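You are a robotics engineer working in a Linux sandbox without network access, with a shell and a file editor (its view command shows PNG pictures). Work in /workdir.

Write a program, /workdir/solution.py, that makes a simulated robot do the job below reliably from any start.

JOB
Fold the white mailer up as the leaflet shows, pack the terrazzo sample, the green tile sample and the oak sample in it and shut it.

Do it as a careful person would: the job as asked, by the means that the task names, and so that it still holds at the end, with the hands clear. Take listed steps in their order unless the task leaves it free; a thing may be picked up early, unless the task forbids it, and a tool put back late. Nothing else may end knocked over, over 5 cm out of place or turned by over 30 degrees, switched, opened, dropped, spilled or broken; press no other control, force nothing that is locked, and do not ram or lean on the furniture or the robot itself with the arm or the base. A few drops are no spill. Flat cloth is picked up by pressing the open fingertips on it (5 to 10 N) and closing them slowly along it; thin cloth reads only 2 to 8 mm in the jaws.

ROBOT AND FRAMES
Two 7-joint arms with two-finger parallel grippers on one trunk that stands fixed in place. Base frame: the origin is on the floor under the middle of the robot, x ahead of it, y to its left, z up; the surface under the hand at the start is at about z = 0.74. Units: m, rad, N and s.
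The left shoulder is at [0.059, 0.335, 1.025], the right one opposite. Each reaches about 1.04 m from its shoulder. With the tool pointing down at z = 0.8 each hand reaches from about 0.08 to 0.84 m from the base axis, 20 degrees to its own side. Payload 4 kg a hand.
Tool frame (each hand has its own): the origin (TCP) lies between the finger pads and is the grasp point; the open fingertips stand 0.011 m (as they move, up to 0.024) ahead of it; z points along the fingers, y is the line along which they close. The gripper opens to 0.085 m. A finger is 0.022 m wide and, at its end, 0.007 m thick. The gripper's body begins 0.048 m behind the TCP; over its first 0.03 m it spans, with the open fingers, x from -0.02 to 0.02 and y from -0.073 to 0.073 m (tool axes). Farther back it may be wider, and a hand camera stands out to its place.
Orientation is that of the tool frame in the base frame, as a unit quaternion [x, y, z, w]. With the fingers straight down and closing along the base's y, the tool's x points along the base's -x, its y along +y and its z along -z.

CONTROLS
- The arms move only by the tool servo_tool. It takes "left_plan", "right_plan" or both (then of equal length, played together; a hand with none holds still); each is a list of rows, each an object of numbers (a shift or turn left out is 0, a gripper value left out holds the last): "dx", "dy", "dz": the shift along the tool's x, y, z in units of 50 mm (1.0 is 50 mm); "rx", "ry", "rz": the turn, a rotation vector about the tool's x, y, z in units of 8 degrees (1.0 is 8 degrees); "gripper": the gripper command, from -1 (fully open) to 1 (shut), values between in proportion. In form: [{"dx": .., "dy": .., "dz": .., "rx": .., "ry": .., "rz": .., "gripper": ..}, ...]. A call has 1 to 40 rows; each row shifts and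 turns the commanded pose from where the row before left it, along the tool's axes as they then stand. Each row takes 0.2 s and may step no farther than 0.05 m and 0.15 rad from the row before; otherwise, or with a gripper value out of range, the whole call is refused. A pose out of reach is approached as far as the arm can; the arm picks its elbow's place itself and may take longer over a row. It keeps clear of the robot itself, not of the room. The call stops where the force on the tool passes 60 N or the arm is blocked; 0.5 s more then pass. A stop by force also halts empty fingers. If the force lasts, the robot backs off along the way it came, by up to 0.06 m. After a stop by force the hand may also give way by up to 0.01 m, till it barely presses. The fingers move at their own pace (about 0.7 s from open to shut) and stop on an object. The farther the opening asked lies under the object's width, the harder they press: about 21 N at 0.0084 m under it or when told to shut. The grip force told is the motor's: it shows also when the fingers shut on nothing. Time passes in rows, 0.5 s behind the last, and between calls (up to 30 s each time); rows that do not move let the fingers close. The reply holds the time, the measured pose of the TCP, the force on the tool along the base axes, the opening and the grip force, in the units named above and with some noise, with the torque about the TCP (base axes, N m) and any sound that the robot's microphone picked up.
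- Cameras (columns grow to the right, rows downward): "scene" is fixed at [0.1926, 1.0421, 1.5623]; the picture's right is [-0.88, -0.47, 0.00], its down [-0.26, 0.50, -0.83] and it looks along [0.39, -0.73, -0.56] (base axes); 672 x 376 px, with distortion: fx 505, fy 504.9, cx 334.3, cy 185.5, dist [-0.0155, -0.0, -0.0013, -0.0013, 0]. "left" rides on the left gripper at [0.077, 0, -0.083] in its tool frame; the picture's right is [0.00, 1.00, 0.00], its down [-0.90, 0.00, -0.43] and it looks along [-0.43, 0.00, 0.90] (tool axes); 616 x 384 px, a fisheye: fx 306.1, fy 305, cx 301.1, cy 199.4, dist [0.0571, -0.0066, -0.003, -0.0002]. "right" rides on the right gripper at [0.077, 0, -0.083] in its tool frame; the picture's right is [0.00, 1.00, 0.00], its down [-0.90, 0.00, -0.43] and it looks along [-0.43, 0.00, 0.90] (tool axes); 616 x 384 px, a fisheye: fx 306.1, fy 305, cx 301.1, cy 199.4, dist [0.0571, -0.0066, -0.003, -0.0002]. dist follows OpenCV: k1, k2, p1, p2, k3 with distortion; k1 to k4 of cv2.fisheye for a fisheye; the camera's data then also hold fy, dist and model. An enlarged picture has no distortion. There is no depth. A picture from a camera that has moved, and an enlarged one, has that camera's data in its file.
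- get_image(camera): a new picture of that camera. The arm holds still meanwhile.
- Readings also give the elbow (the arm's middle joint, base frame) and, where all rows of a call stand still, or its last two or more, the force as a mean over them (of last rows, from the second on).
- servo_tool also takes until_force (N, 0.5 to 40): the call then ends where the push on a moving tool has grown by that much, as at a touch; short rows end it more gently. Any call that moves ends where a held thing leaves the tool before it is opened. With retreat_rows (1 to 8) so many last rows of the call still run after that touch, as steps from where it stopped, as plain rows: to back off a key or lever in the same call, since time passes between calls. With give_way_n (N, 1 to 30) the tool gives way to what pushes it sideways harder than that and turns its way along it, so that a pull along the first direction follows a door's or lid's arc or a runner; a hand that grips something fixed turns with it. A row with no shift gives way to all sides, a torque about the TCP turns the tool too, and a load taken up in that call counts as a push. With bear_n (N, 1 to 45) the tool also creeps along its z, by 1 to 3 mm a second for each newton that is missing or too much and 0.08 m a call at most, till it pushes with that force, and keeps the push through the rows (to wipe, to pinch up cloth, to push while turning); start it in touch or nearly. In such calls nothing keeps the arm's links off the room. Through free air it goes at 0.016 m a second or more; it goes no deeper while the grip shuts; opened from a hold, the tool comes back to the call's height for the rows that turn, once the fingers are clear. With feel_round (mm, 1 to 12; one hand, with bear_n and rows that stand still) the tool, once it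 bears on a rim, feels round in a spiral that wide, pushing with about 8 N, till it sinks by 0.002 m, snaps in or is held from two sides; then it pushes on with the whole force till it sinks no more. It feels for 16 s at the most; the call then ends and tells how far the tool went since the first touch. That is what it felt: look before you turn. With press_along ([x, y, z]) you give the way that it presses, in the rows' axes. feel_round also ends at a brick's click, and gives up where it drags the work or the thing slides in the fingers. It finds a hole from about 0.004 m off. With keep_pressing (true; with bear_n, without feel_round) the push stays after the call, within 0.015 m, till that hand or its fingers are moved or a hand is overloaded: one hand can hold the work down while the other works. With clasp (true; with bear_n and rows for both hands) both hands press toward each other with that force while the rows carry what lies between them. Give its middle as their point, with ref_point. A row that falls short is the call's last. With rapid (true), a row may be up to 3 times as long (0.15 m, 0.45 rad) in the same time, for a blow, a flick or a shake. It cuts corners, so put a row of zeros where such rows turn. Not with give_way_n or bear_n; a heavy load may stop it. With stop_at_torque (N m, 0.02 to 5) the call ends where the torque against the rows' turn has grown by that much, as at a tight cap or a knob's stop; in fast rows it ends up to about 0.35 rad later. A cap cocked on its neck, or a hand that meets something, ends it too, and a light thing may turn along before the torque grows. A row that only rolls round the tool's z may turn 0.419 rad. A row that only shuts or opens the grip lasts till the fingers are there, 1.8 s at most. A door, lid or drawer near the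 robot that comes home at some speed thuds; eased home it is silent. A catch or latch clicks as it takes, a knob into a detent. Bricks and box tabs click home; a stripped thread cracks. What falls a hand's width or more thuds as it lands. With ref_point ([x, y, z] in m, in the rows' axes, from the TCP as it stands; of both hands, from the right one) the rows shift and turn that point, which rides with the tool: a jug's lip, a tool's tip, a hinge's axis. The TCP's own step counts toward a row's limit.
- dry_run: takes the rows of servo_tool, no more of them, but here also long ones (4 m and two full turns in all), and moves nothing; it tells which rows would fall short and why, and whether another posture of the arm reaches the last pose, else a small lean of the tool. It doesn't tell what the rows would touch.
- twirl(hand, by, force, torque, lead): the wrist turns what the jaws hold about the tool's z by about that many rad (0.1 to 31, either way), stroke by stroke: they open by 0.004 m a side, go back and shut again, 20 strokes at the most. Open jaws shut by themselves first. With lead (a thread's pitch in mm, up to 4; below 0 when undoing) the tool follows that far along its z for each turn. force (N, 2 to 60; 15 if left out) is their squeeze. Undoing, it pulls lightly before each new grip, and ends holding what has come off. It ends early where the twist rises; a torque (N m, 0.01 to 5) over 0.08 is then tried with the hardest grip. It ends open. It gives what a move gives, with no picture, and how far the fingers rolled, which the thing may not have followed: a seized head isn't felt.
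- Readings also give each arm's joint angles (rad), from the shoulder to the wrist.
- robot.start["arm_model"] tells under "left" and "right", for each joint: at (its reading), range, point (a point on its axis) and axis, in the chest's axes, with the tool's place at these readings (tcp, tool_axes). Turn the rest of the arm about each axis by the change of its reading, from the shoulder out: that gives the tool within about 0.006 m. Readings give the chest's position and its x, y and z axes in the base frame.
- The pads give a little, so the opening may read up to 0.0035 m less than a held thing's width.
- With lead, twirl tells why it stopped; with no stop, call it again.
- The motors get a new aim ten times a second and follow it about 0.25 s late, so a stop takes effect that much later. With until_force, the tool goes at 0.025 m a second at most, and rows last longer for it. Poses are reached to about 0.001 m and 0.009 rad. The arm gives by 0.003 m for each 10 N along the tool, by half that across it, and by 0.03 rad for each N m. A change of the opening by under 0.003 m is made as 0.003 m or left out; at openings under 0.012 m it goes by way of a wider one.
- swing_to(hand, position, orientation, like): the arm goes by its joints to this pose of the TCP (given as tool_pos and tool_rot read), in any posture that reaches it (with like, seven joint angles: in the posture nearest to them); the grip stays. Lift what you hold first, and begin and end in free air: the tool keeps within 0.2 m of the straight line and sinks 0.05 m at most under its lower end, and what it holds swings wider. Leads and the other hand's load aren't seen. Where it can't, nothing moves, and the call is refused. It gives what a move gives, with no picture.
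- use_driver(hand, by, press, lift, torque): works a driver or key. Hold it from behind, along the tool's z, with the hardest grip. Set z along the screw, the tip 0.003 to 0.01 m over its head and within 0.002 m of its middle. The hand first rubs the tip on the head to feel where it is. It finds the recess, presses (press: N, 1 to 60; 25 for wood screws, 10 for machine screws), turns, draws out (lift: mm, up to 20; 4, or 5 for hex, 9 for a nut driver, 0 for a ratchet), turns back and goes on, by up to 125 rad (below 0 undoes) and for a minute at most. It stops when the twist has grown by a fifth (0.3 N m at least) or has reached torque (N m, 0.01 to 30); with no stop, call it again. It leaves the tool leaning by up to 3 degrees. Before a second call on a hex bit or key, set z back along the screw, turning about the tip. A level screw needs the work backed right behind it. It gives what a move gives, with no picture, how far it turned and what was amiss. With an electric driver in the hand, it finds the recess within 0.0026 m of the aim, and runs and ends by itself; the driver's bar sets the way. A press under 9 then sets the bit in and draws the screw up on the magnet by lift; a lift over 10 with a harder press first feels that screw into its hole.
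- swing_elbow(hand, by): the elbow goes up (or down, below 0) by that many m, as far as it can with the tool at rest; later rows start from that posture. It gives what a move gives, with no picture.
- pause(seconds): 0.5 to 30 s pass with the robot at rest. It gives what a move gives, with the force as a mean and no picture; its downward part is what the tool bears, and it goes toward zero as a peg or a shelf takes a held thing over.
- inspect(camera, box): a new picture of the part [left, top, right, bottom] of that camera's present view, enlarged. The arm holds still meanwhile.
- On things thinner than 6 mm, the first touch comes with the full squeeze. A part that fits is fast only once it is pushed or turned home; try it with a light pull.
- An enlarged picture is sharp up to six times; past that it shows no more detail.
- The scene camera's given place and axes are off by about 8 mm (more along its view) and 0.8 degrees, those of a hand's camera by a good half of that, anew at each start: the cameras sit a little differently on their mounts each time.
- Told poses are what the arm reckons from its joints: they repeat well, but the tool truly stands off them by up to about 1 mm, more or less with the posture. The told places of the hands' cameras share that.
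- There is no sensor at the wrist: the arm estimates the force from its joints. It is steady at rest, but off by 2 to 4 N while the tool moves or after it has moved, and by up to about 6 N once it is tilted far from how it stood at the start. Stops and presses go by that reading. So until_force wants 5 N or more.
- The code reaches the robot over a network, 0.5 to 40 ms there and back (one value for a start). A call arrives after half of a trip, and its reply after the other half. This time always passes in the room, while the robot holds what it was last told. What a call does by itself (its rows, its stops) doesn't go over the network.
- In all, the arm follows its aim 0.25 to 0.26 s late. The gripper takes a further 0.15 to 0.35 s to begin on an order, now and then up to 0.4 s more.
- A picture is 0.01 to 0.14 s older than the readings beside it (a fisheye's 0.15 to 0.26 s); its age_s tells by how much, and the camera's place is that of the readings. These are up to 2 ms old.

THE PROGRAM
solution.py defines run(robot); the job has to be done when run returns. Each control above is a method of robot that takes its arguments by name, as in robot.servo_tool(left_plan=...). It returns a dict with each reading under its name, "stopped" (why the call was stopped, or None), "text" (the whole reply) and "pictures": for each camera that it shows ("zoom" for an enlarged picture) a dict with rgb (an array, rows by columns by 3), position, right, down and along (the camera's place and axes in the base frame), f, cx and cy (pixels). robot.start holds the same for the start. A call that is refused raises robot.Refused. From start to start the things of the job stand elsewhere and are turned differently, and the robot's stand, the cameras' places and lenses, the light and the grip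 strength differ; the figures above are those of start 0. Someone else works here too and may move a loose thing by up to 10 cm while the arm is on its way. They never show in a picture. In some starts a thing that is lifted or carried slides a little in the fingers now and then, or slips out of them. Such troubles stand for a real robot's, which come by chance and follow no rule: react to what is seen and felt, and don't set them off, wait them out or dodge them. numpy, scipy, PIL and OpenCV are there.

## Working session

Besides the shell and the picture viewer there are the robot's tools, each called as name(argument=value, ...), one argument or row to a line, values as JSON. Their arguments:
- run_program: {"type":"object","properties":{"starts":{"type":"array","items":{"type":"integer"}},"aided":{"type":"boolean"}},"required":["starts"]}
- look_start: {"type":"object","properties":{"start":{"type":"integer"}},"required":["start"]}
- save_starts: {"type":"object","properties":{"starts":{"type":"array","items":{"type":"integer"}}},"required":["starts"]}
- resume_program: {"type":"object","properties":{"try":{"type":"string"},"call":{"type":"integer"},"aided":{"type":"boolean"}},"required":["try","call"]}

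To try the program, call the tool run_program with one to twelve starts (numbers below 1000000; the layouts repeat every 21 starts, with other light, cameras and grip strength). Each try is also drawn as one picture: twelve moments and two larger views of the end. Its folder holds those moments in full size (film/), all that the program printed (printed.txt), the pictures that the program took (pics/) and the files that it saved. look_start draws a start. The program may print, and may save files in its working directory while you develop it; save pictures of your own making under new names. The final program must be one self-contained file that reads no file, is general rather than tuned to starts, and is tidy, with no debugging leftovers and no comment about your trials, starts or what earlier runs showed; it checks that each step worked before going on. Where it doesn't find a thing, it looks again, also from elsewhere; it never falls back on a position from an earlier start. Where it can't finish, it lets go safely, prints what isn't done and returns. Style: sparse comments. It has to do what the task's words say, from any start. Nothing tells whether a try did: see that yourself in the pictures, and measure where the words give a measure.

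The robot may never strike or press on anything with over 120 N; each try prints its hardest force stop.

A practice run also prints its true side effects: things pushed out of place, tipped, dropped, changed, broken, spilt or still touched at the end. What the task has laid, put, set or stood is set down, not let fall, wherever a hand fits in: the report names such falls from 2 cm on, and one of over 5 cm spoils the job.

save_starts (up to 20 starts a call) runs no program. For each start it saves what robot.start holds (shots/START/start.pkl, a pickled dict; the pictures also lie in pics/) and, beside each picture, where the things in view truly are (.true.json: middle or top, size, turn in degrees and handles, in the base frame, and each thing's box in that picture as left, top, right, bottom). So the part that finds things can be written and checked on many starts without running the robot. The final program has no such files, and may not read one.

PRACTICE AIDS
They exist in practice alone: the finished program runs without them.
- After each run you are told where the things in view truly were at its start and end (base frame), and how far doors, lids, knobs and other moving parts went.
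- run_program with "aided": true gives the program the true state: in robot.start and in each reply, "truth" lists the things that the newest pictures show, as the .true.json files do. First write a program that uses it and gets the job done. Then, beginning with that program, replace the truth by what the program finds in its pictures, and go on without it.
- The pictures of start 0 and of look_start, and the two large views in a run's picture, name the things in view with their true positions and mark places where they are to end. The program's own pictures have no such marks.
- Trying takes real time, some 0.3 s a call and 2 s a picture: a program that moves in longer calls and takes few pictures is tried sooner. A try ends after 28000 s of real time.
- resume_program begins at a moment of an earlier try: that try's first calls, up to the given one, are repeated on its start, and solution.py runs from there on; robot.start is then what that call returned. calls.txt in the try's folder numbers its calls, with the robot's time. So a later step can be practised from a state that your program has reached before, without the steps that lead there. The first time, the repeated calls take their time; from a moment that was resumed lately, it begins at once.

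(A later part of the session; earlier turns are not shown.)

run_program(
  starts=[21,22,23,24,25],
  aided=true,
)

```text
start 21: the program ran to its end; ended at 1383 s after 670 calls; force stops 0; side effects: none; picture: runs/054_start21/film.png
truly, at the start (base frame, m): white mailer middle [0.66, 0.039, 0.741], turned 103.0 degrees; terrazzo sample middle [0.727, -0.218, 0.748], turned -169.0 degrees; white mailer inside top [0.656, 0.038, 0.743], turned 103.0 degrees; green tile sample middle [0.617, -0.429, 0.748], turned 108.0 degrees; oak sample middle [0.599, 0.391, 0.748], turned 33.0 degrees; white mailer right back ear middle [0.553, 0.13, 0.741], turned to 0.0 degrees (shut 90.0, open 0.0); white mailer right lid wing middle [0.471, 0.106, 0.741], turned to 0.0 degrees (shut 90.0, open 0.0); white mailer left lid wing middle [0.518, -0.103, 0.741], turned to 0.0 degrees (shut 90.0, open 0.0); white mailer right outer wall middle [0.632, 0.164, 0.741], turned to -0.0 degrees (shut 90.0, open 0.0); white mailer right wall top middle [0.623, 0.201, 0.741], turned to -0.0 degrees (shut 90.0, open 0.0); white mailer left back ear middle [0.602, -0.089, 0.741], turned to 0.0 degrees (shut 90.0, open 0.0); white mailer right inner wall middle [0.615, 0.237, 0.741], turned to -0.0 degrees (shut 90.0, open 0.0); white mailer back wall middle [0.576, 0.02, 0.741], turned to -0.0 degrees (shut 90.0, open 0.0); white mailer left inner wall middle [0.705, -0.159, 0.741], turned to -0.0 degrees (shut 90.0, open 0.0); white mailer lid middle [0.494, 0.002, 0.741], turned to -0.0 degrees (shut 90.0, open 0.0); white mailer left wall top middle [0.696, -0.123, 0.741], turned to -0.0 degrees (shut 90.0, open 0.0)
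truly, at the end (base frame, m): white mailer left wall top middle [0.483, 0.084, 0.81], turned to 93.3 degrees (shut 90.0, open 0.0); white mailer right wall top middle [0.484, -0.096, 0.81], turned to 93.2 degrees (shut 90.0, open 0.0); white mailer left outer wall middle [0.483, 0.088, 0.776], turned to 89.6 degrees (shut 90.0, open 0.0); white mailer left lid wing middle [0.485, 0.077, 0.783], turned to 88.1 degrees (shut 90.0, open 0.0); white mailer right outer wall middle [0.484, -0.099, 0.776], turned to 89.6 degrees (shut 90.0, open 0.0); white mailer right lid wing middle [0.486, -0.089, 0.783], turned to 88.1 degrees (shut 90.0, open 0.0); white mailer left inner wall middle [0.483, 0.081, 0.776], turned to 87.1 degrees (shut 90.0, open 0.0); white mailer right inner wall middle [0.484, -0.093, 0.776], turned to 87.2 degrees (shut 90.0, open 0.0); white mailer lid middle [0.484, -0.006, 0.808], turned to 91.5 degrees (shut 90.0, open 0.0); white mailer front wall middle [0.432, -0.006, 0.776], turned to 89.3 degrees (shut 90.0, open 0.0); white mailer tuck flap middle [0.435, -0.006, 0.775], turned to 88.1 degrees (shut 90.0, open 0.0); white mailer back wall middle [0.534, -0.006, 0.776], turned to 91.1 degrees (shut 90.0, open 0.0)
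truly, parts that move: white mailer right back ear turns from 90 (shut) to 0 (open) degrees: 0 at the start, -1 to 144.9 on the way, 89.4 at the end; white mailer right lid wing turns from 90 (shut) to 0 (open) degrees: 0 at the start, 0 to 93.8 on the way, 88.1 at the end; white mailer left lid wing turns from 90 (shut) to 0 (open) degrees: 0 at the start, 0 to 93.3 on the way, 88.1 at the end; white mailer right outer wall turns from 90 (shut) to 0 (open) degrees: -0 at the start, -0 to 90.4 on the way, 89.6 at the end; white mailer right wall top turns from 90 (shut) to 0 (open) degrees: -0 at the start, -0.3 to 94.9 on the way, 93.2 at the end; white mailer left back ear turns from 90 (shut) to 0 (open) degrees: 0 at the start, -12.5 to 146 on the way, 89.4 at the end; white mailer right inner wall turns from 90 (shut) to 0 (open) degrees: -0 at the start, -0 to 125.2 on the way, 87.2 at the end; white mailer back wall turns from 90 (shut) to 0 (open) degrees: -0 at the start, -0 to 102.8 on the way, 91.1 at the end

start 22: the program ran to its end; ended at 1397 s after 653 calls; force stops 0; side effects: none; picture: runs/054_start22/film.png
truly, at the start (base frame, m): white mailer middle [0.689, -0.111, 0.741], turned 106.0 degrees; terrazzo sample middle [0.622, -0.355, 0.748], turned 89.0 degrees; white mailer inside top [0.685, -0.112, 0.743], turned 106.0 degrees; green tile sample middle [0.822, -0.39, 0.748], turned 72.0 degrees; oak sample middle [0.826, 0.3, 0.748], turned -129.0 degrees; white mailer left lid wing middle [0.556, -0.261, 0.741], turned to 0.0 degrees (shut 90.0, open 0.0); white mailer tuck flap middle [0.448, -0.181, 0.741], turned to -0.0 degrees (shut 90.0, open 0.0); white mailer lid middle [0.525, -0.159, 0.741],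 turned to -0.0 degrees (shut 90.0, open 0.0); white mailer left back ear middle [0.639, -0.243, 0.741], turned to 0.0 degrees (shut 90.0, open 0.0); white mailer right lid wing middle [0.496, -0.055, 0.741], turned to 0.0 degrees (shut 90.0, open 0.0); white mailer right back ear middle [0.576, -0.026, 0.741], turned to 0.0 degrees (shut 90.0, open 0.0); white mailer right inner wall middle [0.633, 0.084, 0.741], turned to -0.0 degrees (shut 90.0, open 0.0); white mailer back wall middle [0.606, -0.135, 0.741], turned to -0.0 degrees (shut 90.0, open 0.0); white mailer right wall top middle [0.643, 0.048, 0.741], turned to -0.0 degrees (shut 90.0, open 0.0); white mailer right outer wall middle [0.653, 0.012, 0.741], turned to -0.0 degrees (shut 90.0, open 0.0); white mailer left wall top middle [0.735, -0.271, 0.741], turned to -0.0 degrees (shut 90.0, open 0.0)
truly, at the end (base frame, m): white mailer right wall top middle [0.482, -0.096, 0.81], turned to 92.6 degrees (shut 90.0, open 0.0); white mailer left wall top middle [0.497, 0.084, 0.81], turned to 91.1 degrees (shut 90.0, open 0.0); white mailer right outer wall middle [0.482, -0.099, 0.776], turned to 89.6 degrees (shut 90.0, open 0.0); white mailer right lid wing middle [0.485, -0.089, 0.783], turned to 88.1 degrees (shut 90.0, open 0.0); white mailer right inner wall middle [0.483, -0.093, 0.777], turned to 87.7 degrees (shut 90.0, open 0.0); white mailer left outer wall middle [0.497, 0.087, 0.776], turned to 89.6 degrees (shut 90.0, open 0.0); white mailer left lid wing middle [0.498, 0.076, 0.783], turned to 88.2 degrees (shut 90.0, open 0.0); white mailer left inner wall middle [0.496, 0.081, 0.777], turned to 89.3 degrees (shut 90.0, open 0.0); white mailer lid middle [0.49, -0.006, 0.808], turned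 to 91.5 degrees (shut 90.0, open 0.0); white mailer front wall middle [0.438, -0.002, 0.776], turned to 89.3 degrees (shut 90.0, open 0.0); white mailer tuck flap middle [0.441, -0.002, 0.775], turned to 88.1 degrees (shut 90.0, open 0.0); white mailer back wall middle [0.54, -0.01, 0.776], turned to 91.1 degrees (shut 90.0, open 0.0)
truly, parts that move: white mailer left lid wing turns from 90 (shut) to 0 (open) degrees: 0 at the start, 0 to 94.7 on the way, 88.2 at the end; white mailer tuck flap turns from 90 (shut) to 0 (open) degrees: -0 at the start, -1.5 to 119.8 on the way, 88.1 at the end; white mailer lid turns from 90 (shut) to 0 (open) degrees: -0 at the start, -39.9 to 91.5 on the way, 91.5 at the end; white mailer left back ear turns from 90 (shut) to 0 (open) degrees: 0 at the start, -13.4 to 144.5 on the way, 89.4 at the end; white mailer right lid wing turns from 90 (shut) to 0 (open) degrees: 0 at the start, 0 to 93.1 on the way, 88.1 at the end; white mailer right back ear turns from 90 (shut) to 0 (open) degrees: 0 at the start, -0.9 to 144.8 on the way, 89.4 at the end; white mailer right inner wall turns from 90 (shut) to 0 (open) degrees: -0 at the start, -0 to 126.3 on the way, 87.7 at the end; white mailer back wall turns from 90 (shut) to 0 (open) degrees: -0 at the start, -0 to 103.3 on the way, 91.1 at the end

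start 23: the program ran to its end; ended at 1013 s after 486 calls; force stops 0; side effects: none; picture: runs/054_start23/film.png
truly, at the start (base frame, m): white mailer middle [0.597, -0.017, 0.741], turned -96.0 degrees; terrazzo sample middle [0.745, -0.249, 0.748], turned -16.0 degrees; white mailer inside top [0.601, -0.018, 0.743], turned -96.0 degrees; green tile sample middle [0.643, -0.361, 0.748], turned -31.0 degrees; oak sample middle [0.689, 0.275, 0.748], turned 137.0 degrees; white mailer right inner wall middle [0.575, -0.219, 0.741], turned to -0.0 degrees (shut 90.0, open 0.0); white mailer right wall top middle [0.579, -0.182, 0.741], turned to -0.0 degrees (shut 90.0, open 0.0); white mailer right front ear middle [0.501, -0.12, 0.741], turned to -0.0 degrees (shut 90.0, open 0.0); white mailer left front ear middle [0.526, 0.104, 0.741], turned to -0.0 degrees (shut 90.0, open 0.0); white mailer right outer wall middle [0.583, -0.144, 0.741], turned to -0.0 degrees (shut 90.0, open 0.0); white mailer left inner wall middle [0.62, 0.184, 0.741], turned to -0.0 degrees (shut 90.0, open 0.0); white mailer left wall top middle [0.616, 0.148, 0.741], turned to -0.0 degrees (shut 90.0, open 0.0); white mailer left outer wall middle [0.612, 0.11, 0.741], turned to -0.0 degrees (shut 90.0, open 0.0); white mailer right back ear middle [0.669, -0.138, 0.741], turned to 0.0 degrees (shut 90.0, open 0.0); white mailer front wall middle [0.512, -0.008, 0.741], turned to 0.0 degrees (shut 90.0, open 0.0); white mailer left back ear middle [0.694, 0.086, 0.741], turned to 0.0 degrees (shut 90.0, open 0.0)
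truly, at the end (base frame, m): white mailer right wall top middle [0.495, -0.103, 0.81], turned to 93.2 degrees (shut 90.0, open 0.0); white mailer left wall top middle [0.492, 0.077, 0.811], turned to 89.1 degrees (shut 90.0, open 0.0); white mailer right outer wall middle [0.495, -0.107, 0.776], turned to 89.6 degrees (shut 90.0, open 0.0); white mailer right lid wing middle [0.497, -0.096, 0.783], turned to 88.2 degrees (shut 90.0, open 0.0); white mailer left outer wall middle [0.492, 0.08, 0.776], turned to 89.6 degrees (shut 90.0, open 0.0); white mailer left lid wing middle [0.494, 0.07, 0.783], turned to 88.2 degrees (shut 90.0, open 0.0); white mailer left inner wall middle [0.492, 0.074, 0.777], turned to 91.2 degrees (shut 90.0, open 0.0); white mailer right inner wall middle [0.495, -0.1, 0.776], turned to 87.1 degrees (shut 90.0, open 0.0); white mailer lid middle [0.494, -0.013, 0.808], turned to 91.5 degrees (shut 90.0, open 0.0); white mailer front wall middle [0.442, -0.014, 0.776], turned to 89.2 degrees (shut 90.0, open 0.0); white mailer tuck flap middle [0.445, -0.014, 0.775], turned to 88.1 degrees (shut 90.0, open 0.0); white mailer back wall middle [0.545, -0.012, 0.776], turned to 91.1 degrees (shut 90.0, open 0.0)
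truly, parts that move: white mailer right inner wall turns from 90 (shut) to 0 (open) degrees: -0 at the start, -0 to 126.5 on the way, 87.1 at the end; white mailer right wall top turns from 90 (shut) to 0 (open) degrees: -0 at the start, -0.4 to 94.9 on the way, 93.2 at the end; white mailer right front ear turns from 90 (shut) to 0 (open) degrees: -0 at the start, -27.9 to 144.5 on the way, 89.5 at the end; white mailer left front ear turns from 90 (shut) to 0 (open) degrees: -0 at the start, -27.9 to 147.7 on the way, 89.4 at the end; white mailer right outer wall turns from 90 (shut) to 0 (open) degrees: -0 at the start, -0 to 90.5 on the way, 89.6 at the end; white mailer left inner wall turns from 90 (shut) to 0 (open) degrees: -0 at the start, -0 to 127.5 on the way, 91.2 at the end; white mailer left wall top turns from 90 (shut) to 0 (open) degrees: -0 at the start, -0.5 to 90 on the way, 89.1 at the end; white mailer left outer wall turns from 90 (shut) to 0 (open) degrees: -0 at the start, -1.8 to 90.4 on the way, 89.6 at the end

start 24: the program ran to its end; ended at 1277 s after 606 calls; force stops 0; side effects: none; picture: runs/054_start24/film.png
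truly, at the start (base frame, m): white mailer middle [0.577, 0.041, 0.741], turned -116.0 degrees; terrazzo sample middle [0.769, -0.22, 0.748], turned 0.0 degrees; white mailer inside top [0.58, 0.039, 0.743], turned -116.0 degrees; green tile sample middle [0.825, -0.393, 0.748], turned 148.0 degrees; oak sample middle [0.848, 0.221, 0.748], turned 109.0 degrees; white mailer left front ear middle [0.551, 0.179, 0.741], turned to -0.0 degrees (shut 90.0, open 0.0); white mailer front wall middle [0.5, 0.079, 0.741], turned to 0.0 degrees (shut 90.0, open 0.0); white mailer left outer wall middle [0.634, 0.155, 0.741], turned to -0.0 degrees (shut 90.0, open 0.0); white mailer left wall top middle [0.65, 0.189, 0.741], turned to -0.0 degrees (shut 90.0, open 0.0); white mailer left inner wall middle [0.667, 0.222, 0.741], turned to -0.0 degrees (shut 90.0, open 0.0); white mailer left back ear middle [0.702, 0.104, 0.741], turned to 0.0 degrees (shut 90.0, open 0.0); white mailer right front ear middle [0.451, -0.023, 0.741], turned to -0.0 degrees (shut 90.0, open 0.0); white mailer back wall middle [0.654, 0.002, 0.741], turned to -0.0 degrees (shut 90.0, open 0.0); white mailer right outer wall middle [0.52, -0.074, 0.741], turned to -0.0 degrees (shut 90.0, open 0.0); white mailer right wall top middle [0.503, -0.108, 0.741], turned to -0.0 degrees (shut 90.0, open 0.0); white mailer left lid wing middle [0.776, 0.061, 0.741], turned to 0.0 degrees (shut 90.0, open 0.0)
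truly, at the end (base frame, m): white mailer left wall top middle [0.519, 0.084, 0.81], turned to 93.3 degrees (shut 90.0, open 0.0); white mailer right wall top middle [0.515, -0.097, 0.811], turned to 85.9 degrees (shut 90.0, open 0.0); white mailer left outer wall middle [0.519, 0.087, 0.776], turned to 89.6 degrees (shut 90.0, open 0.0); white mailer left lid wing middle [0.521, 0.076, 0.783], turned to 88.1 degrees (shut 90.0, open 0.0); white mailer right outer wall middle [0.515, -0.1, 0.776], turned to 89.6 degrees (shut 90.0, open 0.0); white mailer right lid wing middle [0.518, -0.089, 0.783], turned to 88.9 degrees (shut 90.0, open 0.0); white mailer left inner wall middle [0.519, 0.08, 0.776], turned to 87.0 degrees (shut 90.0, open 0.0); white mailer right inner wall middle [0.515, -0.093, 0.777], turned to 93.8 degrees (shut 90.0, open 0.0); white mailer lid middle [0.518, -0.007, 0.808], turned to 91.5 degrees (shut 90.0, open 0.0); white mailer front wall middle [0.465, -0.005, 0.776], turned to 89.3 degrees (shut 90.0, open 0.0); white mailer tuck flap middle [0.468, -0.006, 0.775], turned to 88.1 degrees (shut 90.0, open 0.0); white mailer back wall middle [0.568, -0.008, 0.776], turned to 91.1 degrees (shut 90.0, open 0.0)
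truly, parts that move: white mailer left front ear turns from 90 (shut) to 0 (open) degrees: -0 at the start, -27.9 to 146.8 on the way, 89.4 at the end; white mailer front wall turns from 90 (shut) to 0 (open) degrees: 0 at the start, 0 to 147 on the way, 89.3 at the end; white mailer left outer wall turns from 90 (shut) to 0 (open) degrees: -0 at the start, -1.3 to 90.4 on the way, 89.6 at the end; white mailer left wall top turns from 90 (shut) to 0 (open) degrees: -0 at the start, -0.4 to 93.5 on the way, 93.3 at the end; white mailer left inner wall turns from 90 (shut) to 0 (open) degrees: -0 at the start, -0 to 125.5 on the way, 87 at the end; white mailer left back ear turns from 90 (shut) to 0 (open) degrees: 0 at the start, -13.1 to 147 on the way, 89.4 at the end; white mailer right front ear turns from 90 (shut) to 0 (open) degrees: -0 at the start, -27.9 to 143.7 on the way, 89.4 at the end; white mailer back wall turns from 90 (shut) to 0 (open) degrees: -0 at the start, -0 to 103.6 on the way, 91.1 at the end

start 25: the program ran to its end; ended at 1119 s after 535 calls; force stops 0; side effects: none; picture: runs/054_start25/film.png
truly, at the start (base frame, m): white mailer middle [0.568, 0.154, 0.741], turned -108.0 degrees; terrazzo sample middle [0.637, -0.215, 0.748], turned -153.0 degrees; white mailer inside top [0.571, 0.152, 0.743], turned -108.0 degrees; green tile sample middle [0.672, -0.343, 0.748], turned -124.0 degrees; oak sample middle [0.576, 0.436, 0.748], turned 44.0 degrees; white mailer left front ear middle [0.521, 0.287, 0.741], turned to -0.0 degrees (shut 90.0, open 0.0); white mailer left wall top middle [0.618, 0.312, 0.741], turned to -0.0 degrees (shut 90.0, open 0.0); white mailer left outer wall middle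 [0.606, 0.276, 0.741], turned to -0.0 degrees (shut 90.0, open 0.0); white mailer left inner wall middle [0.629, 0.347, 0.741], turned to -0.0 degrees (shut 90.0, open 0.0); white mailer right inner wall middle [0.506, -0.04, 0.741], turned to -0.0 degrees (shut 90.0, open 0.0); white mailer right wall top middle [0.517, -0.005, 0.741], turned to -0.0 degrees (shut 90.0, open 0.0); white mailer front wall middle [0.486, 0.18, 0.741], turned to 0.0 degrees (shut 90.0, open 0.0); white mailer right outer wall middle [0.529, 0.032, 0.741], turned to -0.0 degrees (shut 90.0, open 0.0); white mailer left back ear middle [0.682, 0.235, 0.741], turned to 0.0 degrees (shut 90.0, open 0.0); white mailer right back ear middle [0.614, 0.021, 0.741], turned to 0.0 degrees (shut 90.0, open 0.0); white mailer right lid wing middle [0.697, 0.0, 0.741], turned to 0.0 degrees (shut 90.0, open 0.0)
truly, at the end (base frame, m): white mailer left wall top middle [0.493, 0.086, 0.811], turned to 87.4 degrees (shut 90.0, open 0.0); white mailer right wall top middle [0.491, -0.095, 0.81], turned to 93.3 degrees (shut 90.0, open 0.0); white mailer left outer wall middle [0.493, 0.089, 0.776], turned to 89.6 degrees (shut 90.0, open 0.0); white mailer left lid wing middle [0.495, 0.078, 0.783], turned to 88.3 degrees (shut 90.0, open 0.0); white mailer right outer wall middle [0.491, -0.098, 0.776], turned to 89.6 degrees (shut 90.0, open 0.0); white mailer right lid wing middle [0.494, -0.087, 0.783], turned to 88.1 degrees (shut 90.0, open 0.0); white mailer left inner wall middle [0.493, 0.082, 0.777], turned to 92.8 degrees (shut 90.0, open 0.0); white mailer right inner wall middle [0.491, -0.092, 0.776], turned to 87.1 degrees (shut 90.0, open 0.0); white mailer lid middle [0.493,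 -0.005, 0.808], turned to 91.5 degrees (shut 90.0, open 0.0); white mailer front wall middle [0.44, -0.004, 0.776], turned to 89.3 degrees (shut 90.0, open 0.0); white mailer tuck flap middle [0.443, -0.004, 0.775], turned to 88.1 degrees (shut 90.0, open 0.0); white mailer back wall middle [0.543, -0.005, 0.776], turned to 91.1 degrees (shut 90.0, open 0.0)
truly, parts that move: white mailer left front ear turns from 90 (shut) to 0 (open) degrees: -0 at the start, -28.3 to 146.8 on the way, 89.4 at the end; white mailer left wall top turns from 90 (shut) to 0 (open) degrees: -0 at the start, -0.5 to 88.5 on the way, 87.4 at the end; white mailer left outer wall turns from 90 (shut) to 0 (open) degrees: -0 at the start, -1.8 to 90.4 on the way, 89.6 at the end; white mailer left inner wall turns from 90 (shut) to 0 (open) degrees: -0 at the start, -0 to 126 on the way, 92.8 at the end; white mailer right inner wall turns from 90 (shut) to 0 (open) degrees: -0 at the start, -0 to 125.6 on the way, 87.1 at the end; white mailer right wall top turns from 90 (shut) to 0 (open) degrees: -0 at the start, -0.3 to 93.6 on the way, 93.3 at the end; white mailer front wall turns from 90 (shut) to 0 (open) degrees: 0 at the start, 0 to 147.3 on the way, 89.3 at the end; white mailer right outer wall turns from 90 (shut) to 0 (open) degrees: -0 at the start, -0 to 90.5 on the way, 89.6 at the end
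```

```bash
cd /workdir && dev/s 054
```

```text
### /workdir/runs/054_start21
find blank; make room; drag terrazzo [728. -220. 740.] [720. -260. 740.]; raise front wall; raise back wall; 108; 108; fold right ears in; fold left ears in; raise right wall; curled; latch right wall; o8.5 F32 g6; raise left wall; curled; latch left wall; !! call 412 ['heard: click']; o8.5 F32 g4; lay lid back; pack terrazzo sample; stack 18.7; pack green tile sample; stack 18.9; NOT DONE 0; stack 18.9; NOT DONE 1; stack 34.8; pack oak sample; stack 50.9; fold wings in; shut lid; The mailer is folded, packed and shut.; 
#669 1379s LOOK 0.64 (484.3 -6.7 -89.7) err [ 0.9 -0.7  0.1] f=89 b=91 lid=91 tuck=90 fe=90/90 be=90/90 o=90/90 t=92/92 i=88/88 w=85/86 | true: 
### /workdir/runs/054_start22
find blank; make room; drag green tile [820. -388. 740.] [732. -392. 740.]; Backing off: fingertips felt nothing.; drag oak [828. 304. 740.] [732. 304. 740.]; drag green tile [840. -444. 740.] [732. -428. 740.]; raise front wall; raise back wall; 108; 108; fold right ears in; fold left ears in; raise right wall; curled; latch right wall; o8.5 F32 g4; raise left wall; curled; latch left wall; !! call 458 ['heard: click']; o8.5 F32 g5; lay lid back; pack terrazzo sample; stack 18.9; pack green tile sample; stack 34.9; pack oak sample; stack 50.9; fold wings in; shut lid; The mailer is folded, packed and shut.; 
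#652 1393s LOOK 0.68 (489.9 -4.7 -94.7) err [ 0.5  1.3 -0.1] f=89 b=91 lid=91 tuck=82 fe=90/90 be=90/90 o=90/90 t=92/92 i=88/88 w=87/87 | true: tuck=88
### /workdir/runs/054_start23
find blank; make room; raise front wall; raise back wall; 108; fold right ears in; fold left ears in; raise right wall; curled; latch right wall; !! call 226 ['heard: click']; o8.5 F32 g5; raise left wall; curled; latch left wall; !! call 292 ['heard: click']; o8.5 F32 g5; lay lid back; pack terrazzo sample; stack 18.7; pack green tile sample; stack 34.9; pack oak sample; stack 50.7; fold wings in; shut lid; The mailer is folded, packed and shut.; 
#485 1010s LOOK 0.72 (493.2 -13.3 -88.8) err [-0.4 -0.1  0.3] f=90 b=91 lid=92 tuck=61 fe=90/90 be=90/90 o=90/90 t=92/92 i=88/88 w=90/89 | true: tuck=88
### /workdir/runs/054_start24
find blank; make room; drag terrazzo [768. -224. 740.] [732. -248. 740.]; drag green tile [824. -396. 740.] [732. -392. 740.]; drag oak [848. 220. 740.] [732. 244. 740.]; raise front wall; raise back wall; 108; 108; fold right ears in; fold left ears in; raise right wall; curled; latch right wall; !! call 279 ['heard: click']; o8.5 F32 g13; raise left wall; curled; latch left wall; !! call 344 ['heard: click']; o8.5 F32 g4; lay lid back; pack terrazzo sample; stack 3.6; NOT DONE 0; stack 19.1; pack green tile sample; stack 34.8; pack oak sample; stack 34.9; NOT DONE 0; stack 50.8; fold wings in; shut lid; The mailer is folded, packed and shut.; 
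#605 1272s LOOK 0.66 (517.4 -7.8 -91.1) err [ 0.2 -1.2  0.3] f=89 b=91 lid=89 tuck=69 fe=90/90 be=90/90 o=90/90 t=92/92 i=88/88 w=86/84 | true: tR=86 wL=88 iR=94 tuck=88
### /workdir/runs/054_start25
find blank; make room; drag green tile [672. -344. 740.] [624. -380. 740.]; drag terrazzo [636. -216. 740.] [672. -224. 740.]; raise front wall; raise back wall; 108; fold right ears in; fold left ears in; raise right wall; curled; latch right wall; o8.5 F32 g4; raise left wall; curled; latch left wall; !! call 310 ['heard: click']; o8.5 F32 g8; lay lid back; pack terrazzo sample; stack 19.3; pack green tile sample; stack 35.5; pack oak sample; Backing off: fingers missed oak sample.; stack 35.7; NOT DONE 0; stack 51.1; fold wings in; shut lid; The mailer is folded, packed and shut.; 
#534 1115s LOOK 0.64 (492.2 -6.1 -90.5) err [ 0.  -1.5  0.1] f=90 b=91 lid=89 tuck=85 fe=90/90 be=90/90 o=90/90 t=92/92 i=88/88 w=84/85 | true: tL=87 iL=93 wR=88
```

```bash
cd /workdir && for s in 21 24 25; do echo "#### $s"; sed -n '/== pack the terrazzo/,/== fold the wings/p' runs/054_start$s/log.txt | grep -v '      T' | cut -c1-250; done
```

```text
#### 21
== pack the terrazzo sample
   sample terrazzo 0.87 720.0 -256.0 27.0
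   sample green tile 0.91 620.0 -432.0 109.5
   sample oak 0.88 596.0 392.0 31.5
#455 967s SURVEY (475.2 -0.0 -90.8) err [ 0.8 -0.4  0.1] f=89 b=88 lid=-19 tuck=-1 fe=90/90 be=90/90 o=90/90 t=92/92 i=88/88 w=2/1 | true:  t[ 720 -255  748 -154    0] g[ 617 -429  748  108    0] o[599 391 748  33   0]
   sample terrazzo 0.83 720.0 -256.0 27.0
#459 976s HOVER (475.2 -0.0 -90.8) err [ 0.8 -0.4  0. ] f=89 b=88 lid=-19 tuck=-1 fe=90/90 be=90/90 o=90/90 t=92/92 i=88/88 w=2/1 | true:  t[ 720 -255  748 -154    0] g[ 617 -429  748  108    0] o[599 391 748  33   0]
grip 52.400000000000006 34.9
#465 987s CONFIRM 0.69 84 0.7 (475.2 -0.0 -90.8) err [ 0.8 -0.3  0.1] f=89 b=88 lid=-19 tuck=-1 fe=90/90 be=90/90 o=90/90 t=92/92 i=88/88 w=2/1 | true:  t[ 468 -301  778  -92    0] g[ 617 -429  748  108    0] o[599 391 748  33   0]
#467 995s down | r [ 0.7 -5.  25.3] o52 F[1 3 2] j[30 50 27] | l [-200.2  -40.8  209.7] o85 F[-1  0  0] j[ 31  67 131]
#479 1008s LOOK 0.63 (476.9 -0.3 -90.5) err [ 0.3 -0.4  0.5] f=89 b=88 lid=-18 fe=90/90 be=90/90 o=90/90 t=92/92 i=88/88 w=2/1 | true:  t[471   0 751 -87   0] g[ 617 -429  748  108    0] o[599 391 748  33   0]
   !! call 482 servo_tool stopped in row 16 (right hand): the force on the tool changed by as much as was asked; the commanded pose now lies on the row's line, as far along as the tool got []
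#482 1016s stack 18.7 | r [ 0.  -3.9 18.7] o0 F[0 2 4] j[ 48  58 105] | l [-199.9  -40.8  210.2] o85 F[0 0 0] j[ 30  68 131]
== pack the green tile sample
   sample green tile 0.91 620.0 -432.0 106.5
   sample oak 0.88 596.0 392.0 31.5
#487 1022s SURVEY (476.9 -0.3 -90.5) err [ 0.3 -0.3  0.4] f=89 b=88 lid=-18 fe=90/90 be=90/90 o=90/90 t=92/92 i=88/88 w=2/1 | true:  t[471   0 751 -87   0] g[ 617 -429  748  108    0] o[599 391 748  33   0]
   sample green tile 0.94 616.0 -428.0 109.5
#491 1029s HOVER (476.9 -0.3 -90.5) err [ 0.3 -0.5  0.4] f=89 b=88 lid=-18 fe=90/90 be=90/90 o=90/90 t=92/92 i=88/88 w=2/1 | true:  t[471   0 751 -87   0] g[ 617 -429  748  108    0] o[599 391 748  33   0]
grip 50.4 33.7
   !! call 495 servo_tool stopped in row 12 (right hand): the held thing left the tool; the commanded pose is now the measured one []
Backing off: a move was cut short (stopped in row 12 (right hand): the held thing left the tool; the commanded pose is now the measured one).
#511 1060s LOOK 0.62 (477.1 -0.3 -90.5) err [ 0.4 -0.3  0.5] f=89 b=88 lid=-18 fe=90/90 be=90/90 o=90/90 t=92/92 i=88/88 w=2/1 | true:  t[471   0 751 -87   0] g[ 547 -371  748  100    0] o[599 391 748  33   0]
#514 1067s stack 18.9 | r [ 0.5 -3.7 18.9] o0 F[-1  2  3] j[ 43  56 109] | l [-200.4  -40.6  210.7] o85 F[0 0 0] j[ 28  67 134]
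NOT DONE 0
   sample green tile 0.9 548.0 -372.0 99.0
   sample oak 0.88 596.0 392.0 31.5
#519 1074s SURVEY (477.1 -0.3 -90.5) err [ 0.4 -0.3  0.5] f=89 b=88 lid=-18 fe=90/90 be=90/90 o=90/90 t=92/92 i=88/88 w=2/1 | true:  t[471   0 751 -87   0] g[ 547 -371  748  100    0] o[599 391 748  33   0]
   sample green tile 0.91 548.0 -372.0 99.0
#523 1081s HOVER (477.1 -0.3 -90.5) err [ 0.5 -0.5  0.4] f=89 b=88 lid=-18 fe=90/90 be=90/90 o=90/90 t=92/92 i=88/88 w=2/1 | true:  t[471   0 751 -87   0] g[ 547 -371  748  100    0] o[599 391 748  33   0]
grip 50.4 35.1
   !! call 527 servo_tool stopped in row 10 (right hand): the held thing left the tool; the commanded pose is now the measured one []
Backing off: a move was cut short (stopped in row 10 (right hand): the held thing left the tool; the commanded pose is now the measured one).
#543 1112s LOOK 0.63 (477.0 -0.3 -90.4) err [ 0.4 -0.3  0.5] f=89 b=88 lid=-18 fe=90/90 be=90/90 o=90/90 t=92/92 i=88/88 w=2/1 | true:  t[471   0 751 -87   0] g[ 508 -334  748   96    0] o[599 391 748  33   0]
#546 1120s stack 18.9 | r [-0.8 -3.8 18.8] o0 F[0 4 5] j[ 43  55 109] | l [-201.2  -38.2  209.9] o85 F[ 0  1 -1] j[ 28  66 133]
NOT DONE 1
   sample green tile 0.88 512.0 -336.0 99.0
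   sample oak 0.89 596.0 392.0 31.5
#551 1127s SURVEY (477.0 -0.3 -90.4) err [ 0.4 -0.3  0.5] f=89 b=88 lid=-18 fe=90/90 be=90/90 o=90/90 t=92/92 i=88/88 w=2/1 | true:  t[471   0 751 -87   0] g[ 508 -334  748   96    0] o[599 391 748  33   0]
   sample green tile 0.9 508.0 -336.0 99.0
#555 1135s HOVER (477.0 -0.3 -90.4) err [ 0.4 -0.5  0.4] f=89 b=88 lid=-18 fe=90/90 be=90/90 o=90/90 t=92/92 i=88/88 w=2/1 | true:  t[471   0 751 -87   0] g[ 508 -334  748   96    0] o[599 391 748  33   0]
grip 50.8 36.3
#561 1144s CONFIRM 0.68 90 1.0 (477.0 -0.3 -90.4) err [ 0.4 -0.3  0.5] f=89 b=88 lid=-18 fe=90/90 be=90/90 o=90/90 t=92/92 i=88/88 w=2/1 | true:  t[471   0 751 -87   0] g[ 471 -298  777   87    0] o[599 391 748  33   0]
#563 1152s down | r [-1.  -4.4 26.3] o51 F[-1  1  0] j[24 49 32] | l [-201.1  -38.9  209.8] o85 F[-1  0  0] j[ 28  66 134]
#575 1165s LOOK 0.62 (479.0 -0.4 -90.2) err [ 0.3 -0.5  0.3] f=89 b=88 lid=-18 fe=90/90 be=90/90 o=90/90 t=92/92 i=88/88 w=2/1 | true:  t[472  -1 751 -87   0] g[474   3 767  88   0] o[599 391 748  33   0]
   !! call 578 servo_tool stopped in row 13 (right hand): the force on the tool changed by as much as was asked; the commanded pose now lies on the row's line, as far along as the tool got []
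#578 1173s stack 34.8 | r [-0.5 -4.6 34.8] o0 F[ 3 -1  2] j[ 43  58 109] | l [-200.7  -39.7  209.6] o85 F[ 0  1 -1] j[ 30  67 132]
== pack the oak sample
   sample oak 0.89 596.0 392.0 31.5
#583 1179s SURVEY (479.0 -0.4 -90.2) err [ 0.3 -0.4  0.3] f=89 b=88 lid=-18 fe=90/90 be=90/90 o=90/90 t=92/92 i=88/88 w=2/1 | true:  t[472  -1 751 -87   0] g[474   3 767  88   0] o[599 391 748  33   0]
   sample oak 0.89 600.0 392.0 31.5
#587 1187s HOVER (479.0 -0.4 -90.2) err [ 0.4 -0.6  0.3] f=89 b=88 lid=-18 fe=90/90 be=90/90 o=90/90 t=92/92 i=88/88 w=2/1 | true:  t[472  -1 751 -87   0] g[474   3 767  88   0] o[599 391 748  33   0]
grip 52.0 41.3
#593 1197s CONFIRM 0.60 81 0.5 (479.0 -0.4 -90.2) err [ 0.3 -0.4  0.3] f=89 b=88 lid=-18 fe=90/90 be=90/90 o=90/90 t=92/92 i=88/88 w=2/1 | true:  t[472  -1 751 -87   0] g[474   3 767  88   0] o[476 298 777  91   0]
#595 1204s down | r [199.4 -39.  211.1] o85 F[2 2 1] j[ 29  67 133] | l [ 0.1 -4.3 42.1] o52 F[ 0  0 -2] j[25 51 33]
#607 1217s LOOK 0.63 (479.0 -0.4 -90.2) err [ 0.4 -0.6  0.3] f=89 b=88 lid=-18 fe=90/90 be=90/90 o=90/90 t=92/92 i=88/88 w=2/1 | true:  t[472  -1 751 -87   0] g[474   3 767  88   0] o[475  -3 783  90   0]
   !! call 610 servo_tool stopped in row 10 (right hand): the force on the tool changed by as much as was asked; the commanded pose now lies on the row's line, as far along as the tool got []
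#610 1224s stack 50.9 | r [-0.2 -3.9 50.9] o0 F[1 1 1] j[ 42  59 110] | l [-199.9  -39.3  210.5] o85 F[0 1 0] j[ 30  67 132]
== fold the wings in
#### 24
== pack the terrazzo sample
   sample terrazzo 0.85 732.0 -248.0 0.0
   sample green tile 0.91 736.0 -392.0 145.5
   sample oak 0.87 732.0 244.0 112.5
#388 852s SURVEY (509.2 -1.6 -91.9) err [ 0.2 -0.9 -0.1] f=89 b=88 lid=-18 tuck=-1 fe=90/90 be=90/90 o=90/90 t=92/92 i=88/88 w=2/1 | true: tR=86 iR=93 t[ 735 -243  748    0    0] g[ 734 -389  748  146    0] o[733 244 748 111   0]
   sample terrazzo 0.87 732.0 -248.0 0.0
#392 863s HOVER (509.2 -1.6 -91.9) err [ 0.4 -1.  -0.1] f=89 b=88 lid=-18 tuck=-1 fe=90/90 be=90/90 o=90/90 t=92/92 i=88/88 w=2/1 | true: tR=86 t[ 735 -243  748    0    0] g[ 734 -389  748  146    0] o[733 244 748 111   0]
grip 52.0 23.2
#398 875s CONFIRM 0.66 88 0.2 (509.2 -1.6 -91.9) err [ 0.2 -0.9 -0.1] f=89 b=88 lid=-18 tuck=-1 fe=90/90 be=90/90 o=90/90 t=92/92 i=88/88 w=2/1 | true: tR=86 iR=93 t[ 495 -298  777   88    0] g[ 734 -389  748  146    0] o[733 244 748 111   0]
   !! call 399 servo_tool stopped in row 10 (right hand): the held thing left the tool; the commanded pose is now the measured one ['heard: thud']
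Backing off: a move was cut short (stopped in row 10 (right hand): the held thing left the tool; the commanded pose is now the measured one).
#415 900s LOOK 0.63 (508.7 -1.8 -91.9) err [-0.2 -1.1 -0. ] f=90 b=88 lid=-17 tuck=-1 fe=90/90 be=90/90 o=90/90 t=92/92 i=88/88 w=2/1 | true: tR=86 iR=93 t[ 499 -202  748   89    0] g[ 734 -389  748  146    0] o[733 244 748 111   0]
#418 909s stack 3.6 | r [-0.1 -3.1  3.6] o0 F[0 1 0] j[ 43  56 111] | l [-200.1  -39.7  209.9] o85 F[-2  0  0] j[ 32  70 135]
NOT DONE 0
   sample terrazzo 0.89 496.0 -208.0 90.0
   sample green tile 0.91 736.0 -392.0 145.5
   sample oak 0.88 732.0 244.0 112.5
#423 916s SURVEY (508.7 -1.8 -91.9) err [-0.3 -1.1 -0. ] f=90 b=88 lid=-17 tuck=-1 fe=90/90 be=90/90 o=90/90 t=92/92 i=88/88 w=2/1 | true: tR=86 iR=93 t[ 499 -202  748   89    0] g[ 734 -389  748  146    0] o[733 244 748 111   0]
   sample terrazzo 0.87 500.0 -204.0 90.0
#427 924s HOVER (508.7 -1.8 -91.9) err [-0.3 -1.1 -0. ] f=90 b=88 lid=-17 tuck=-1 fe=90/90 be=90/90 o=90/90 t=92/92 i=88/88 w=2/1 | true: tR=86 iR=93 t[ 499 -202  748   89    0] g[ 734 -389  748  146    0] o[733 244 748 111   0]
grip 52.0 22.7
#433 932s CONFIRM 0.65 87 0.3 (508.7 -1.8 -91.9) err [-0.3 -1.1 -0. ] f=90 b=88 lid=-17 tuck=-1 fe=90/90 be=90/90 o=90/90 t=92/92 i=88/88 w=2/1 | true: tR=86 iR=93 t[ 496 -300  778   88    0] g[ 734 -389  748  146    0] o[733 244 748 111   0]
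#435 940s down | r [-0.2 -3.6 24.6] o52 F[ 0  0 -1] j[26 52 32] | l [-199.8  -40.   209.4] o85 F[-3 -1  0] j[ 32  69 135]
#447 954s LOOK 0.65 (511.6 -1.7 -91.7) err [ 0.4 -1.3  0.1] f=89 b=87 lid=-17 tuck=-1 fe=90/90 be=90/90 o=90/90 t=92/92 i=88/88 w=3/1 | true: tR=86 iR=93 t[505   0 751  88   0] g[ 734 -389  748  146    0] o[733 244 748 111   0]
   !! call 450 servo_tool stopped in row 17 (right hand): the force on the tool changed by as much as was asked; the commanded pose now lies on the row's line, as far along as the tool got []
#450 963s stack 19.1 | r [ 0.6 -4.8 19.1] o0 F[ 0 -1  1] j[ 43  58 111] | l [-199.5  -40.3  209.6] o85 F[-2  0  0] j[ 31  70 135]
== pack the green tile sample
   sample green tile 0.91 736.0 -392.0 145.5
   sample oak 0.88 732.0 244.0 109.5
#455 969s SURVEY (511.6 -1.7 -91.7) err [ 0.6 -1.4  0.1] f=89 b=87 lid=-17 tuck=-1 fe=90/90 be=90/90 o=90/90 t=92/92 i=88/88 w=3/1 | true: tR=86 iR=93 t[505   0 751  88   0] g[ 734 -389  748  146    0] o[733 244 748 111   0]
   sample green tile 0.93 736.0 -392.0 147.0
#459 976s HOVER (511.6 -1.7 -91.7) err [ 0.2 -1.4 -0. ] f=89 b=87 lid=-17 tuck=-1 fe=90/90 be=90/90 o=90/90 t=92/92 i=88/88 w=3/1 | true: tR=86 iR=93 t[505   0 751  88   0] g[ 734 -389  748  146    0] o[733 244 748 111   0]
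grip 50.4 22.9
#465 988s CONFIRM 0.62 86 0.4 (511.6 -1.7 -91.7) err [ 0.6 -1.4  0.1] f=89 b=87 lid=-17 tuck=-1 fe=90/90 be=90/90 o=90/90 t=92/92 i=88/88 w=3/1 | true: tR=86 iR=93 t[505   0 751  88   0] g[ 498 -299  777   88    0] o[733 244 748 111   0]
#467 996s down | r [ 0.4 -3.9 27.3] o50 F[ 0  0 -3] j[24 52 34] | l [-200.5  -40.1  209.7] o85 F[-2  1  0] j[ 31  70 135]
#479 1008s LOOK 0.63 (513.6 -1.8 -91.5) err [ 0.2 -1.2  0.1] f=89 b=88 lid=-18 tuck=-1 fe=90/90 be=90/90 o=90/90 t=92/92 i=88/88 w=3/1 | true: tR=86 iR=93 t[507   0 751  89   0] g[509   1 767  88   0] o[733 244 748 111   0]
   !! call 482 servo_tool stopped in row 13 (right hand): the force on the tool changed by as much as was asked; the commanded pose now lies on the row's line, as far along as the tool got []
#482 1016s stack 34.8 | r [ 0.4 -4.  34.8] o0 F[-1  0  0] j[ 42  60 113] | l [-199.6  -40.3  210.5] o85 F[-2  0 -1] j[ 31  70 136]
== pack the oak sample
   sample oak 0.88 732.0 244.0 112.5
#487 1021s SURVEY (513.6 -1.8 -91.5) err [ 0.3 -1.1  0.1] f=89 b=88 lid=-18 tuck=-1 fe=90/90 be=90/90 o=90/90 t=92/92 i=88/88 w=3/1 | true: tR=86 iR=93 t[507   0 751  89   0] g[509   1 767  88   0] o[733 244 748 111   0]
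   sample oak 0.91 732.0 244.0 112.5
#491 1030s HOVER (513.6 -1.8 -91.5) err [ 0.2 -1.2  0.1] f=89 b=88 lid=-18 tuck=-1 fe=90/90 be=90/90 o=90/90 t=92/92 i=88/88 w=3/1 | true: tR=86 t[507   0 751  89   0] g[509   1 767  88   0] o[733 244 748 111   0]
grip 52.0 22.9
   !! call 495 servo_tool stopped in row 9 (left hand): the held thing left the tool; the commanded pose is now the measured one []
Backing off: a move was cut short (stopped in row 9 (left hand): the held thing left the tool; the commanded pose is now the measured one).
#511 1061s LOOK 0.62 (513.2 -1.8 -91.5) err [-0.2 -1.2  0.1] f=89 b=88 lid=-17 tuck=-1 fe=90/90 be=90/90 o=90/90 t=92/92 i=88/88 w=2/1 | true: tR=86 iR=93 t[507   0 751  89   0] g[509   1 767  88   0] o[737 284 748 110   0]
#514 1068s stack 34.9 | r [-0.8 -3.2 34.9] o0 F[0 0 0] j[ 41  60 114] | l [-199.8  -40.4  209.6] o85 F[-1  0 -1] j[ 32  70 135]
NOT DONE 0
   sample oak 0.89 736.0 284.0 109.5
#519 1074s SURVEY (513.2 -1.8 -91.5) err [-0.1 -1.2  0.1] f=89 b=88 lid=-17 tuck=-1 fe=90/90 be=90/90 o=90/90 t=92/92 i=88/88 w=2/1 | true: tR=86 iR=93 t[507   0 751  89   0] g[509   1 767  88   0] o[737 284 748 110   0]
   sample oak 0.91 736.0 284.0 106.5
#523 1081s HOVER (513.2 -1.8 -91.5) err [-0.2 -1.2  0.1] f=89 b=88 lid=-17 tuck=-1 fe=90/90 be=90/90 o=90/90 t=92/92 i=88/88 w=2/1 | true: tR=86 t[507   0 751  89   0] g[509   1 767  88   0] o[737 284 748 110   0]
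grip 52.0 22.8
#529 1091s CONFIRM 0.68 88 0.6 (513.2 -1.8 -91.5) err [-0.2 -1.2  0.1] f=89 b=88 lid=-17 tuck=-1 fe=90/90 be=90/90 o=90/90 t=92/92 i=88/88 w=2/1 | true: tR=86 t[507   0 751  89   0] g[509   1 767  88   0] o[517 297 777  89   0]
#531 1099s down | r [200.1 -39.3 209.7] o85 F[0 1 0] j[ 28  68 134] | l [ 0.1 -3.9 42. ] o52 F[-2 -1 -1] j[27 55 36]
#543 1111s LOOK 0.64 (513.3 -1.6 -91.5) err [-0.1 -1.   0.1] f=89 b=88 lid=-17 tuck=-1 fe=90/90 be=90/90 o=90/90 t=92/92 i=88/88 w=3/1 | true: tR=86 iR=93 t[507   0 751  89   0] g[509   1 767  88   0] o[509  -2 783  88   0]
   !! call 546 servo_tool stopped in row 10 (right hand): the force on the tool changed by as much as was asked; the commanded pose now lies on the row's line, as far along as the tool got []
#546 1118s stack 50.8 | r [ 0.3 -5.  50.8] o0 F[0 0 1] j[ 41  62 114] | l [-199.5  -38.9  211.4] o85 F[-2  0  0] j[ 32  71 134]
== fold the wings in
#### 25
== pack the terrazzo sample
   sample terrazzo 0.86 668.0 -224.0 27.0
   sample green tile 0.91 624.0 -380.0 58.5
   sample oak 0.91 572.0 436.0 43.5
#353 759s SURVEY (483.3 0.6 -91.5) err [-0.4 -1.   0.1] f=89 b=88 lid=-18 fe=90/90 be=90/90 o=90/90 t=92/92 i=88/88 w=2/1 | true: tL=88 t[ 671 -223  748 -153    0] g[ 624 -379  748 -124    0] o[576 436 748  44   0]
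   sample terrazzo 0.9 668.0 -224.0 25.5
#357 768s HOVER (483.3 0.6 -91.5) err [-0.4 -1.   0.1] f=89 b=88 lid=-18 fe=90/90 be=90/90 o=90/90 t=92/92 i=88/88 w=2/1 | true: tL=88 t[ 671 -223  748 -153    0] g[ 624 -379  748 -124    0] o[576 436 748  44   0]
grip 52.400000000000006 20.5
#363 779s CONFIRM 0.73 81 0.7 (483.3 0.6 -91.5) err [-0.4 -1.   0.1] f=89 b=88 lid=-18 fe=90/90 be=90/90 o=90/90 t=92/92 i=88/88 w=2/1 | true: tL=88 t[ 471 -294  778  -91    0] g[ 624 -379  748 -124    0] o[576 436 748  44   0]
#365 786s down | r [-0.2 -3.3 25.8] o52 F[-3 -1 -5] j[30 51 28] | l [-200.5  -40.7  210. ] o85 F[ 2 -1  0] j[ 32  69 132]
#377 800s LOOK 0.60 (486.8 0.4 -91.3) err [-0.4 -0.9  0.5] f=89 b=88 lid=-18 fe=90/90 be=90/90 o=90/90 t=92/92 i=88/88 w=2/1 | true: tL=88 t[480   4 751 -94   0] g[ 624 -379  748 -124    0] o[576 436 748  44   0]
   !! call 380 servo_tool stopped in row 17 (right hand): the force on the tool changed by as much as was asked; the commanded pose now lies on the row's line, as far along as the tool got []
#380 809s stack 19.3 | r [ 0.9 -4.4 19.3] o0 F[-3 -1  0] j[ 47  58 107] | l [-200.1  -41.5  209.9] o85 F[ 0 -2  0] j[ 31  68 133]
== pack the green tile sample
   sample green tile 0.91 624.0 -380.0 57.0
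   sample oak 0.91 572.0 436.0 43.5
#385 815s SURVEY (486.8 0.4 -91.3) err [-0.2 -0.9  0.5] f=89 b=88 lid=-18 fe=90/90 be=90/90 o=90/90 t=92/92 i=88/88 w=2/1 | true: tL=88 t[480   4 751 -94   0] g[ 624 -379  748 -124    0] o[576 436 748  44   0]
   sample green tile 0.85 624.0 -380.0 57.0
#389 823s HOVER (486.8 0.4 -91.3) err [-0.2 -1.   0.5] f=89 b=88 lid=-18 fe=90/90 be=90/90 o=90/90 t=92/92 i=88/88 w=2/1 | true: tL=88 t[480   4 751 -94   0] g[ 624 -379  748 -124    0] o[576 436 748  44   0]
grip 50.0 19.7
#395 833s CONFIRM 0.66 86 0.5 (486.8 0.4 -91.3) err [-0.4 -0.9  0.5] f=89 b=88 lid=-18 fe=90/90 be=90/90 o=90/90 t=92/92 i=88/88 w=2/1 | true: tL=88 t[480   4 751 -94   0] g[ 475 -300  778  -92    0] o[576 436 748  44   0]
#397 840s down | r [ 0.3 -4.1 26.2] o50 F[-1  0 -4] j[30 51 28] | l [-200.2  -40.1  209.7] o85 F[-2 -1  1] j[ 31  69 133]
#409 853s LOOK 0.61 (489.1 0.3 -91.0) err [-0.1 -0.9  0.2] f=89 b=88 lid=-18 fe=90/90 be=90/90 o=90/90 t=92/92 i=88/88 w=2/1 | true: tL=88 t[482   4 751 -94   0] g[484   3 767 -91   0] o[576 436 748  44   0]
   !! call 412 servo_tool stopped in row 13 (right hand): the force on the tool changed by as much as was asked; the commanded pose now lies on the row's line, as far along as the tool got []
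#412 861s stack 35.5 | r [-0.4 -4.3 35.5] o0 F[-1 -1  0] j[ 47  61 107] | l [-200.   -39.9  210.4] o85 F[ 0 -2  1] j[ 30  68 133]
== pack the oak sample
   sample oak 0.89 572.0 436.0 43.5
#417 866s SURVEY (489.1 0.3 -91.0) err [ 0.1 -1.   0.2] f=89 b=88 lid=-18 fe=90/90 be=90/90 o=90/90 t=92/92 i=88/88 w=2/1 | true: tL=88 t[482   4 751 -94   0] g[485   3 767 -91   0] o[576 436 748  44   0]
   sample oak 0.98 576.0 436.0 45.0
#421 873s HOVER (489.1 0.3 -91.0) err [-0.1 -0.9  0.2] f=89 b=88 lid=-18 fe=90/90 be=90/90 o=90/90 t=92/92 i=88/88 w=2/1 | true: tL=88 t[482   4 751 -94   0] g[485   3 767 -91   0] o[576 436 748  44   0]
grip 42.8 0.2
Backing off: the fingers missed the oak sample.
#440 900s LOOK 0.59 (489.0 0.3 -91.0) err [-0.2 -0.9  0.2] f=89 b=88 lid=-18 fe=90/90 be=90/90 o=90/90 t=92/92 i=88/88 w=2/1 | true: tL=88 t[482   4 751 -94   0] g[485   3 767 -91   0] o[530 389 748  52   0]
#443 908s stack 35.7 | r [ 0.9 -3.9 35.7] o0 F[-1 -1 -2] j[ 41  58 111] | l [-199.   -40.3  210.4] o85 F[ 0 -2  1] j[ 29  67 134]
NOT DONE 0
   sample oak 0.91 528.0 388.0 54.0
#448 913s SURVEY (489.0 0.3 -91.0) err [ 0.  -1.   0.2] f=89 b=88 lid=-18 fe=90/90 be=90/90 o=90/90 t=92/92 i=88/88 w=2/1 | true: tL=88 t[482   4 751 -94   0] g[485   3 767 -91   0] o[530 389 748  52   0]
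   sample oak 0.93 528.0 388.0 54.0
#452 920s HOVER (489.0 0.3 -91.0) err [-0.2 -0.9  0.2] f=89 b=88 lid=-18 fe=90/90 be=90/90 o=90/90 t=92/92 i=88/88 w=2/1 | true: tL=88 t[482   4 751 -94   0] g[485   3 767 -91   0] o[530 389 748  52   0]
grip 52.400000000000006 19.9
#458 930s CONFIRM 0.61 84 0.4 (489.0 0.3 -91.0) err [-0.1 -0.9  0.2] f=89 b=88 lid=-18 fe=90/90 be=90/90 o=90/90 t=92/92 i=88/88 w=2/1 | true: tL=88 t[482   4 751 -94   0] g[485   3 767 -91   0] o[490 302 777  88   0]
#460 937s down | r [200.6 -38.2 210.1] o85 F[-4 -1 -2] j[ 28  67 133] | l [ 0.2 -4.3 42.8] o52 F[-1 -3  1] j[23 51 36]
#472 950s LOOK 0.60 (488.8 0.4 -91.1) err [-0.4 -0.8  0.1] f=89 b=88 lid=-18 fe=90/90 be=90/90 o=90/90 t=92/92 i=88/88 w=2/1 | true: tL=88 t[482   4 751 -94   0] g[485   3 767 -91   0] o[485   3 783  89   0]
   !! call 475 servo_tool stopped in row 10 (right hand): the force on the tool changed by as much as was asked; the commanded pose now lies on the row's line, as far along as the tool got []
#475 957s stack 51.1 | r [ 0.7 -4.5 51.1] o0 F[-2 -2  1] j[ 41  60 111] | l [-199.6  -40.6  209.8] o85 F[ 0 -2 -1] j[ 30  68 134]
== fold the wings in
```

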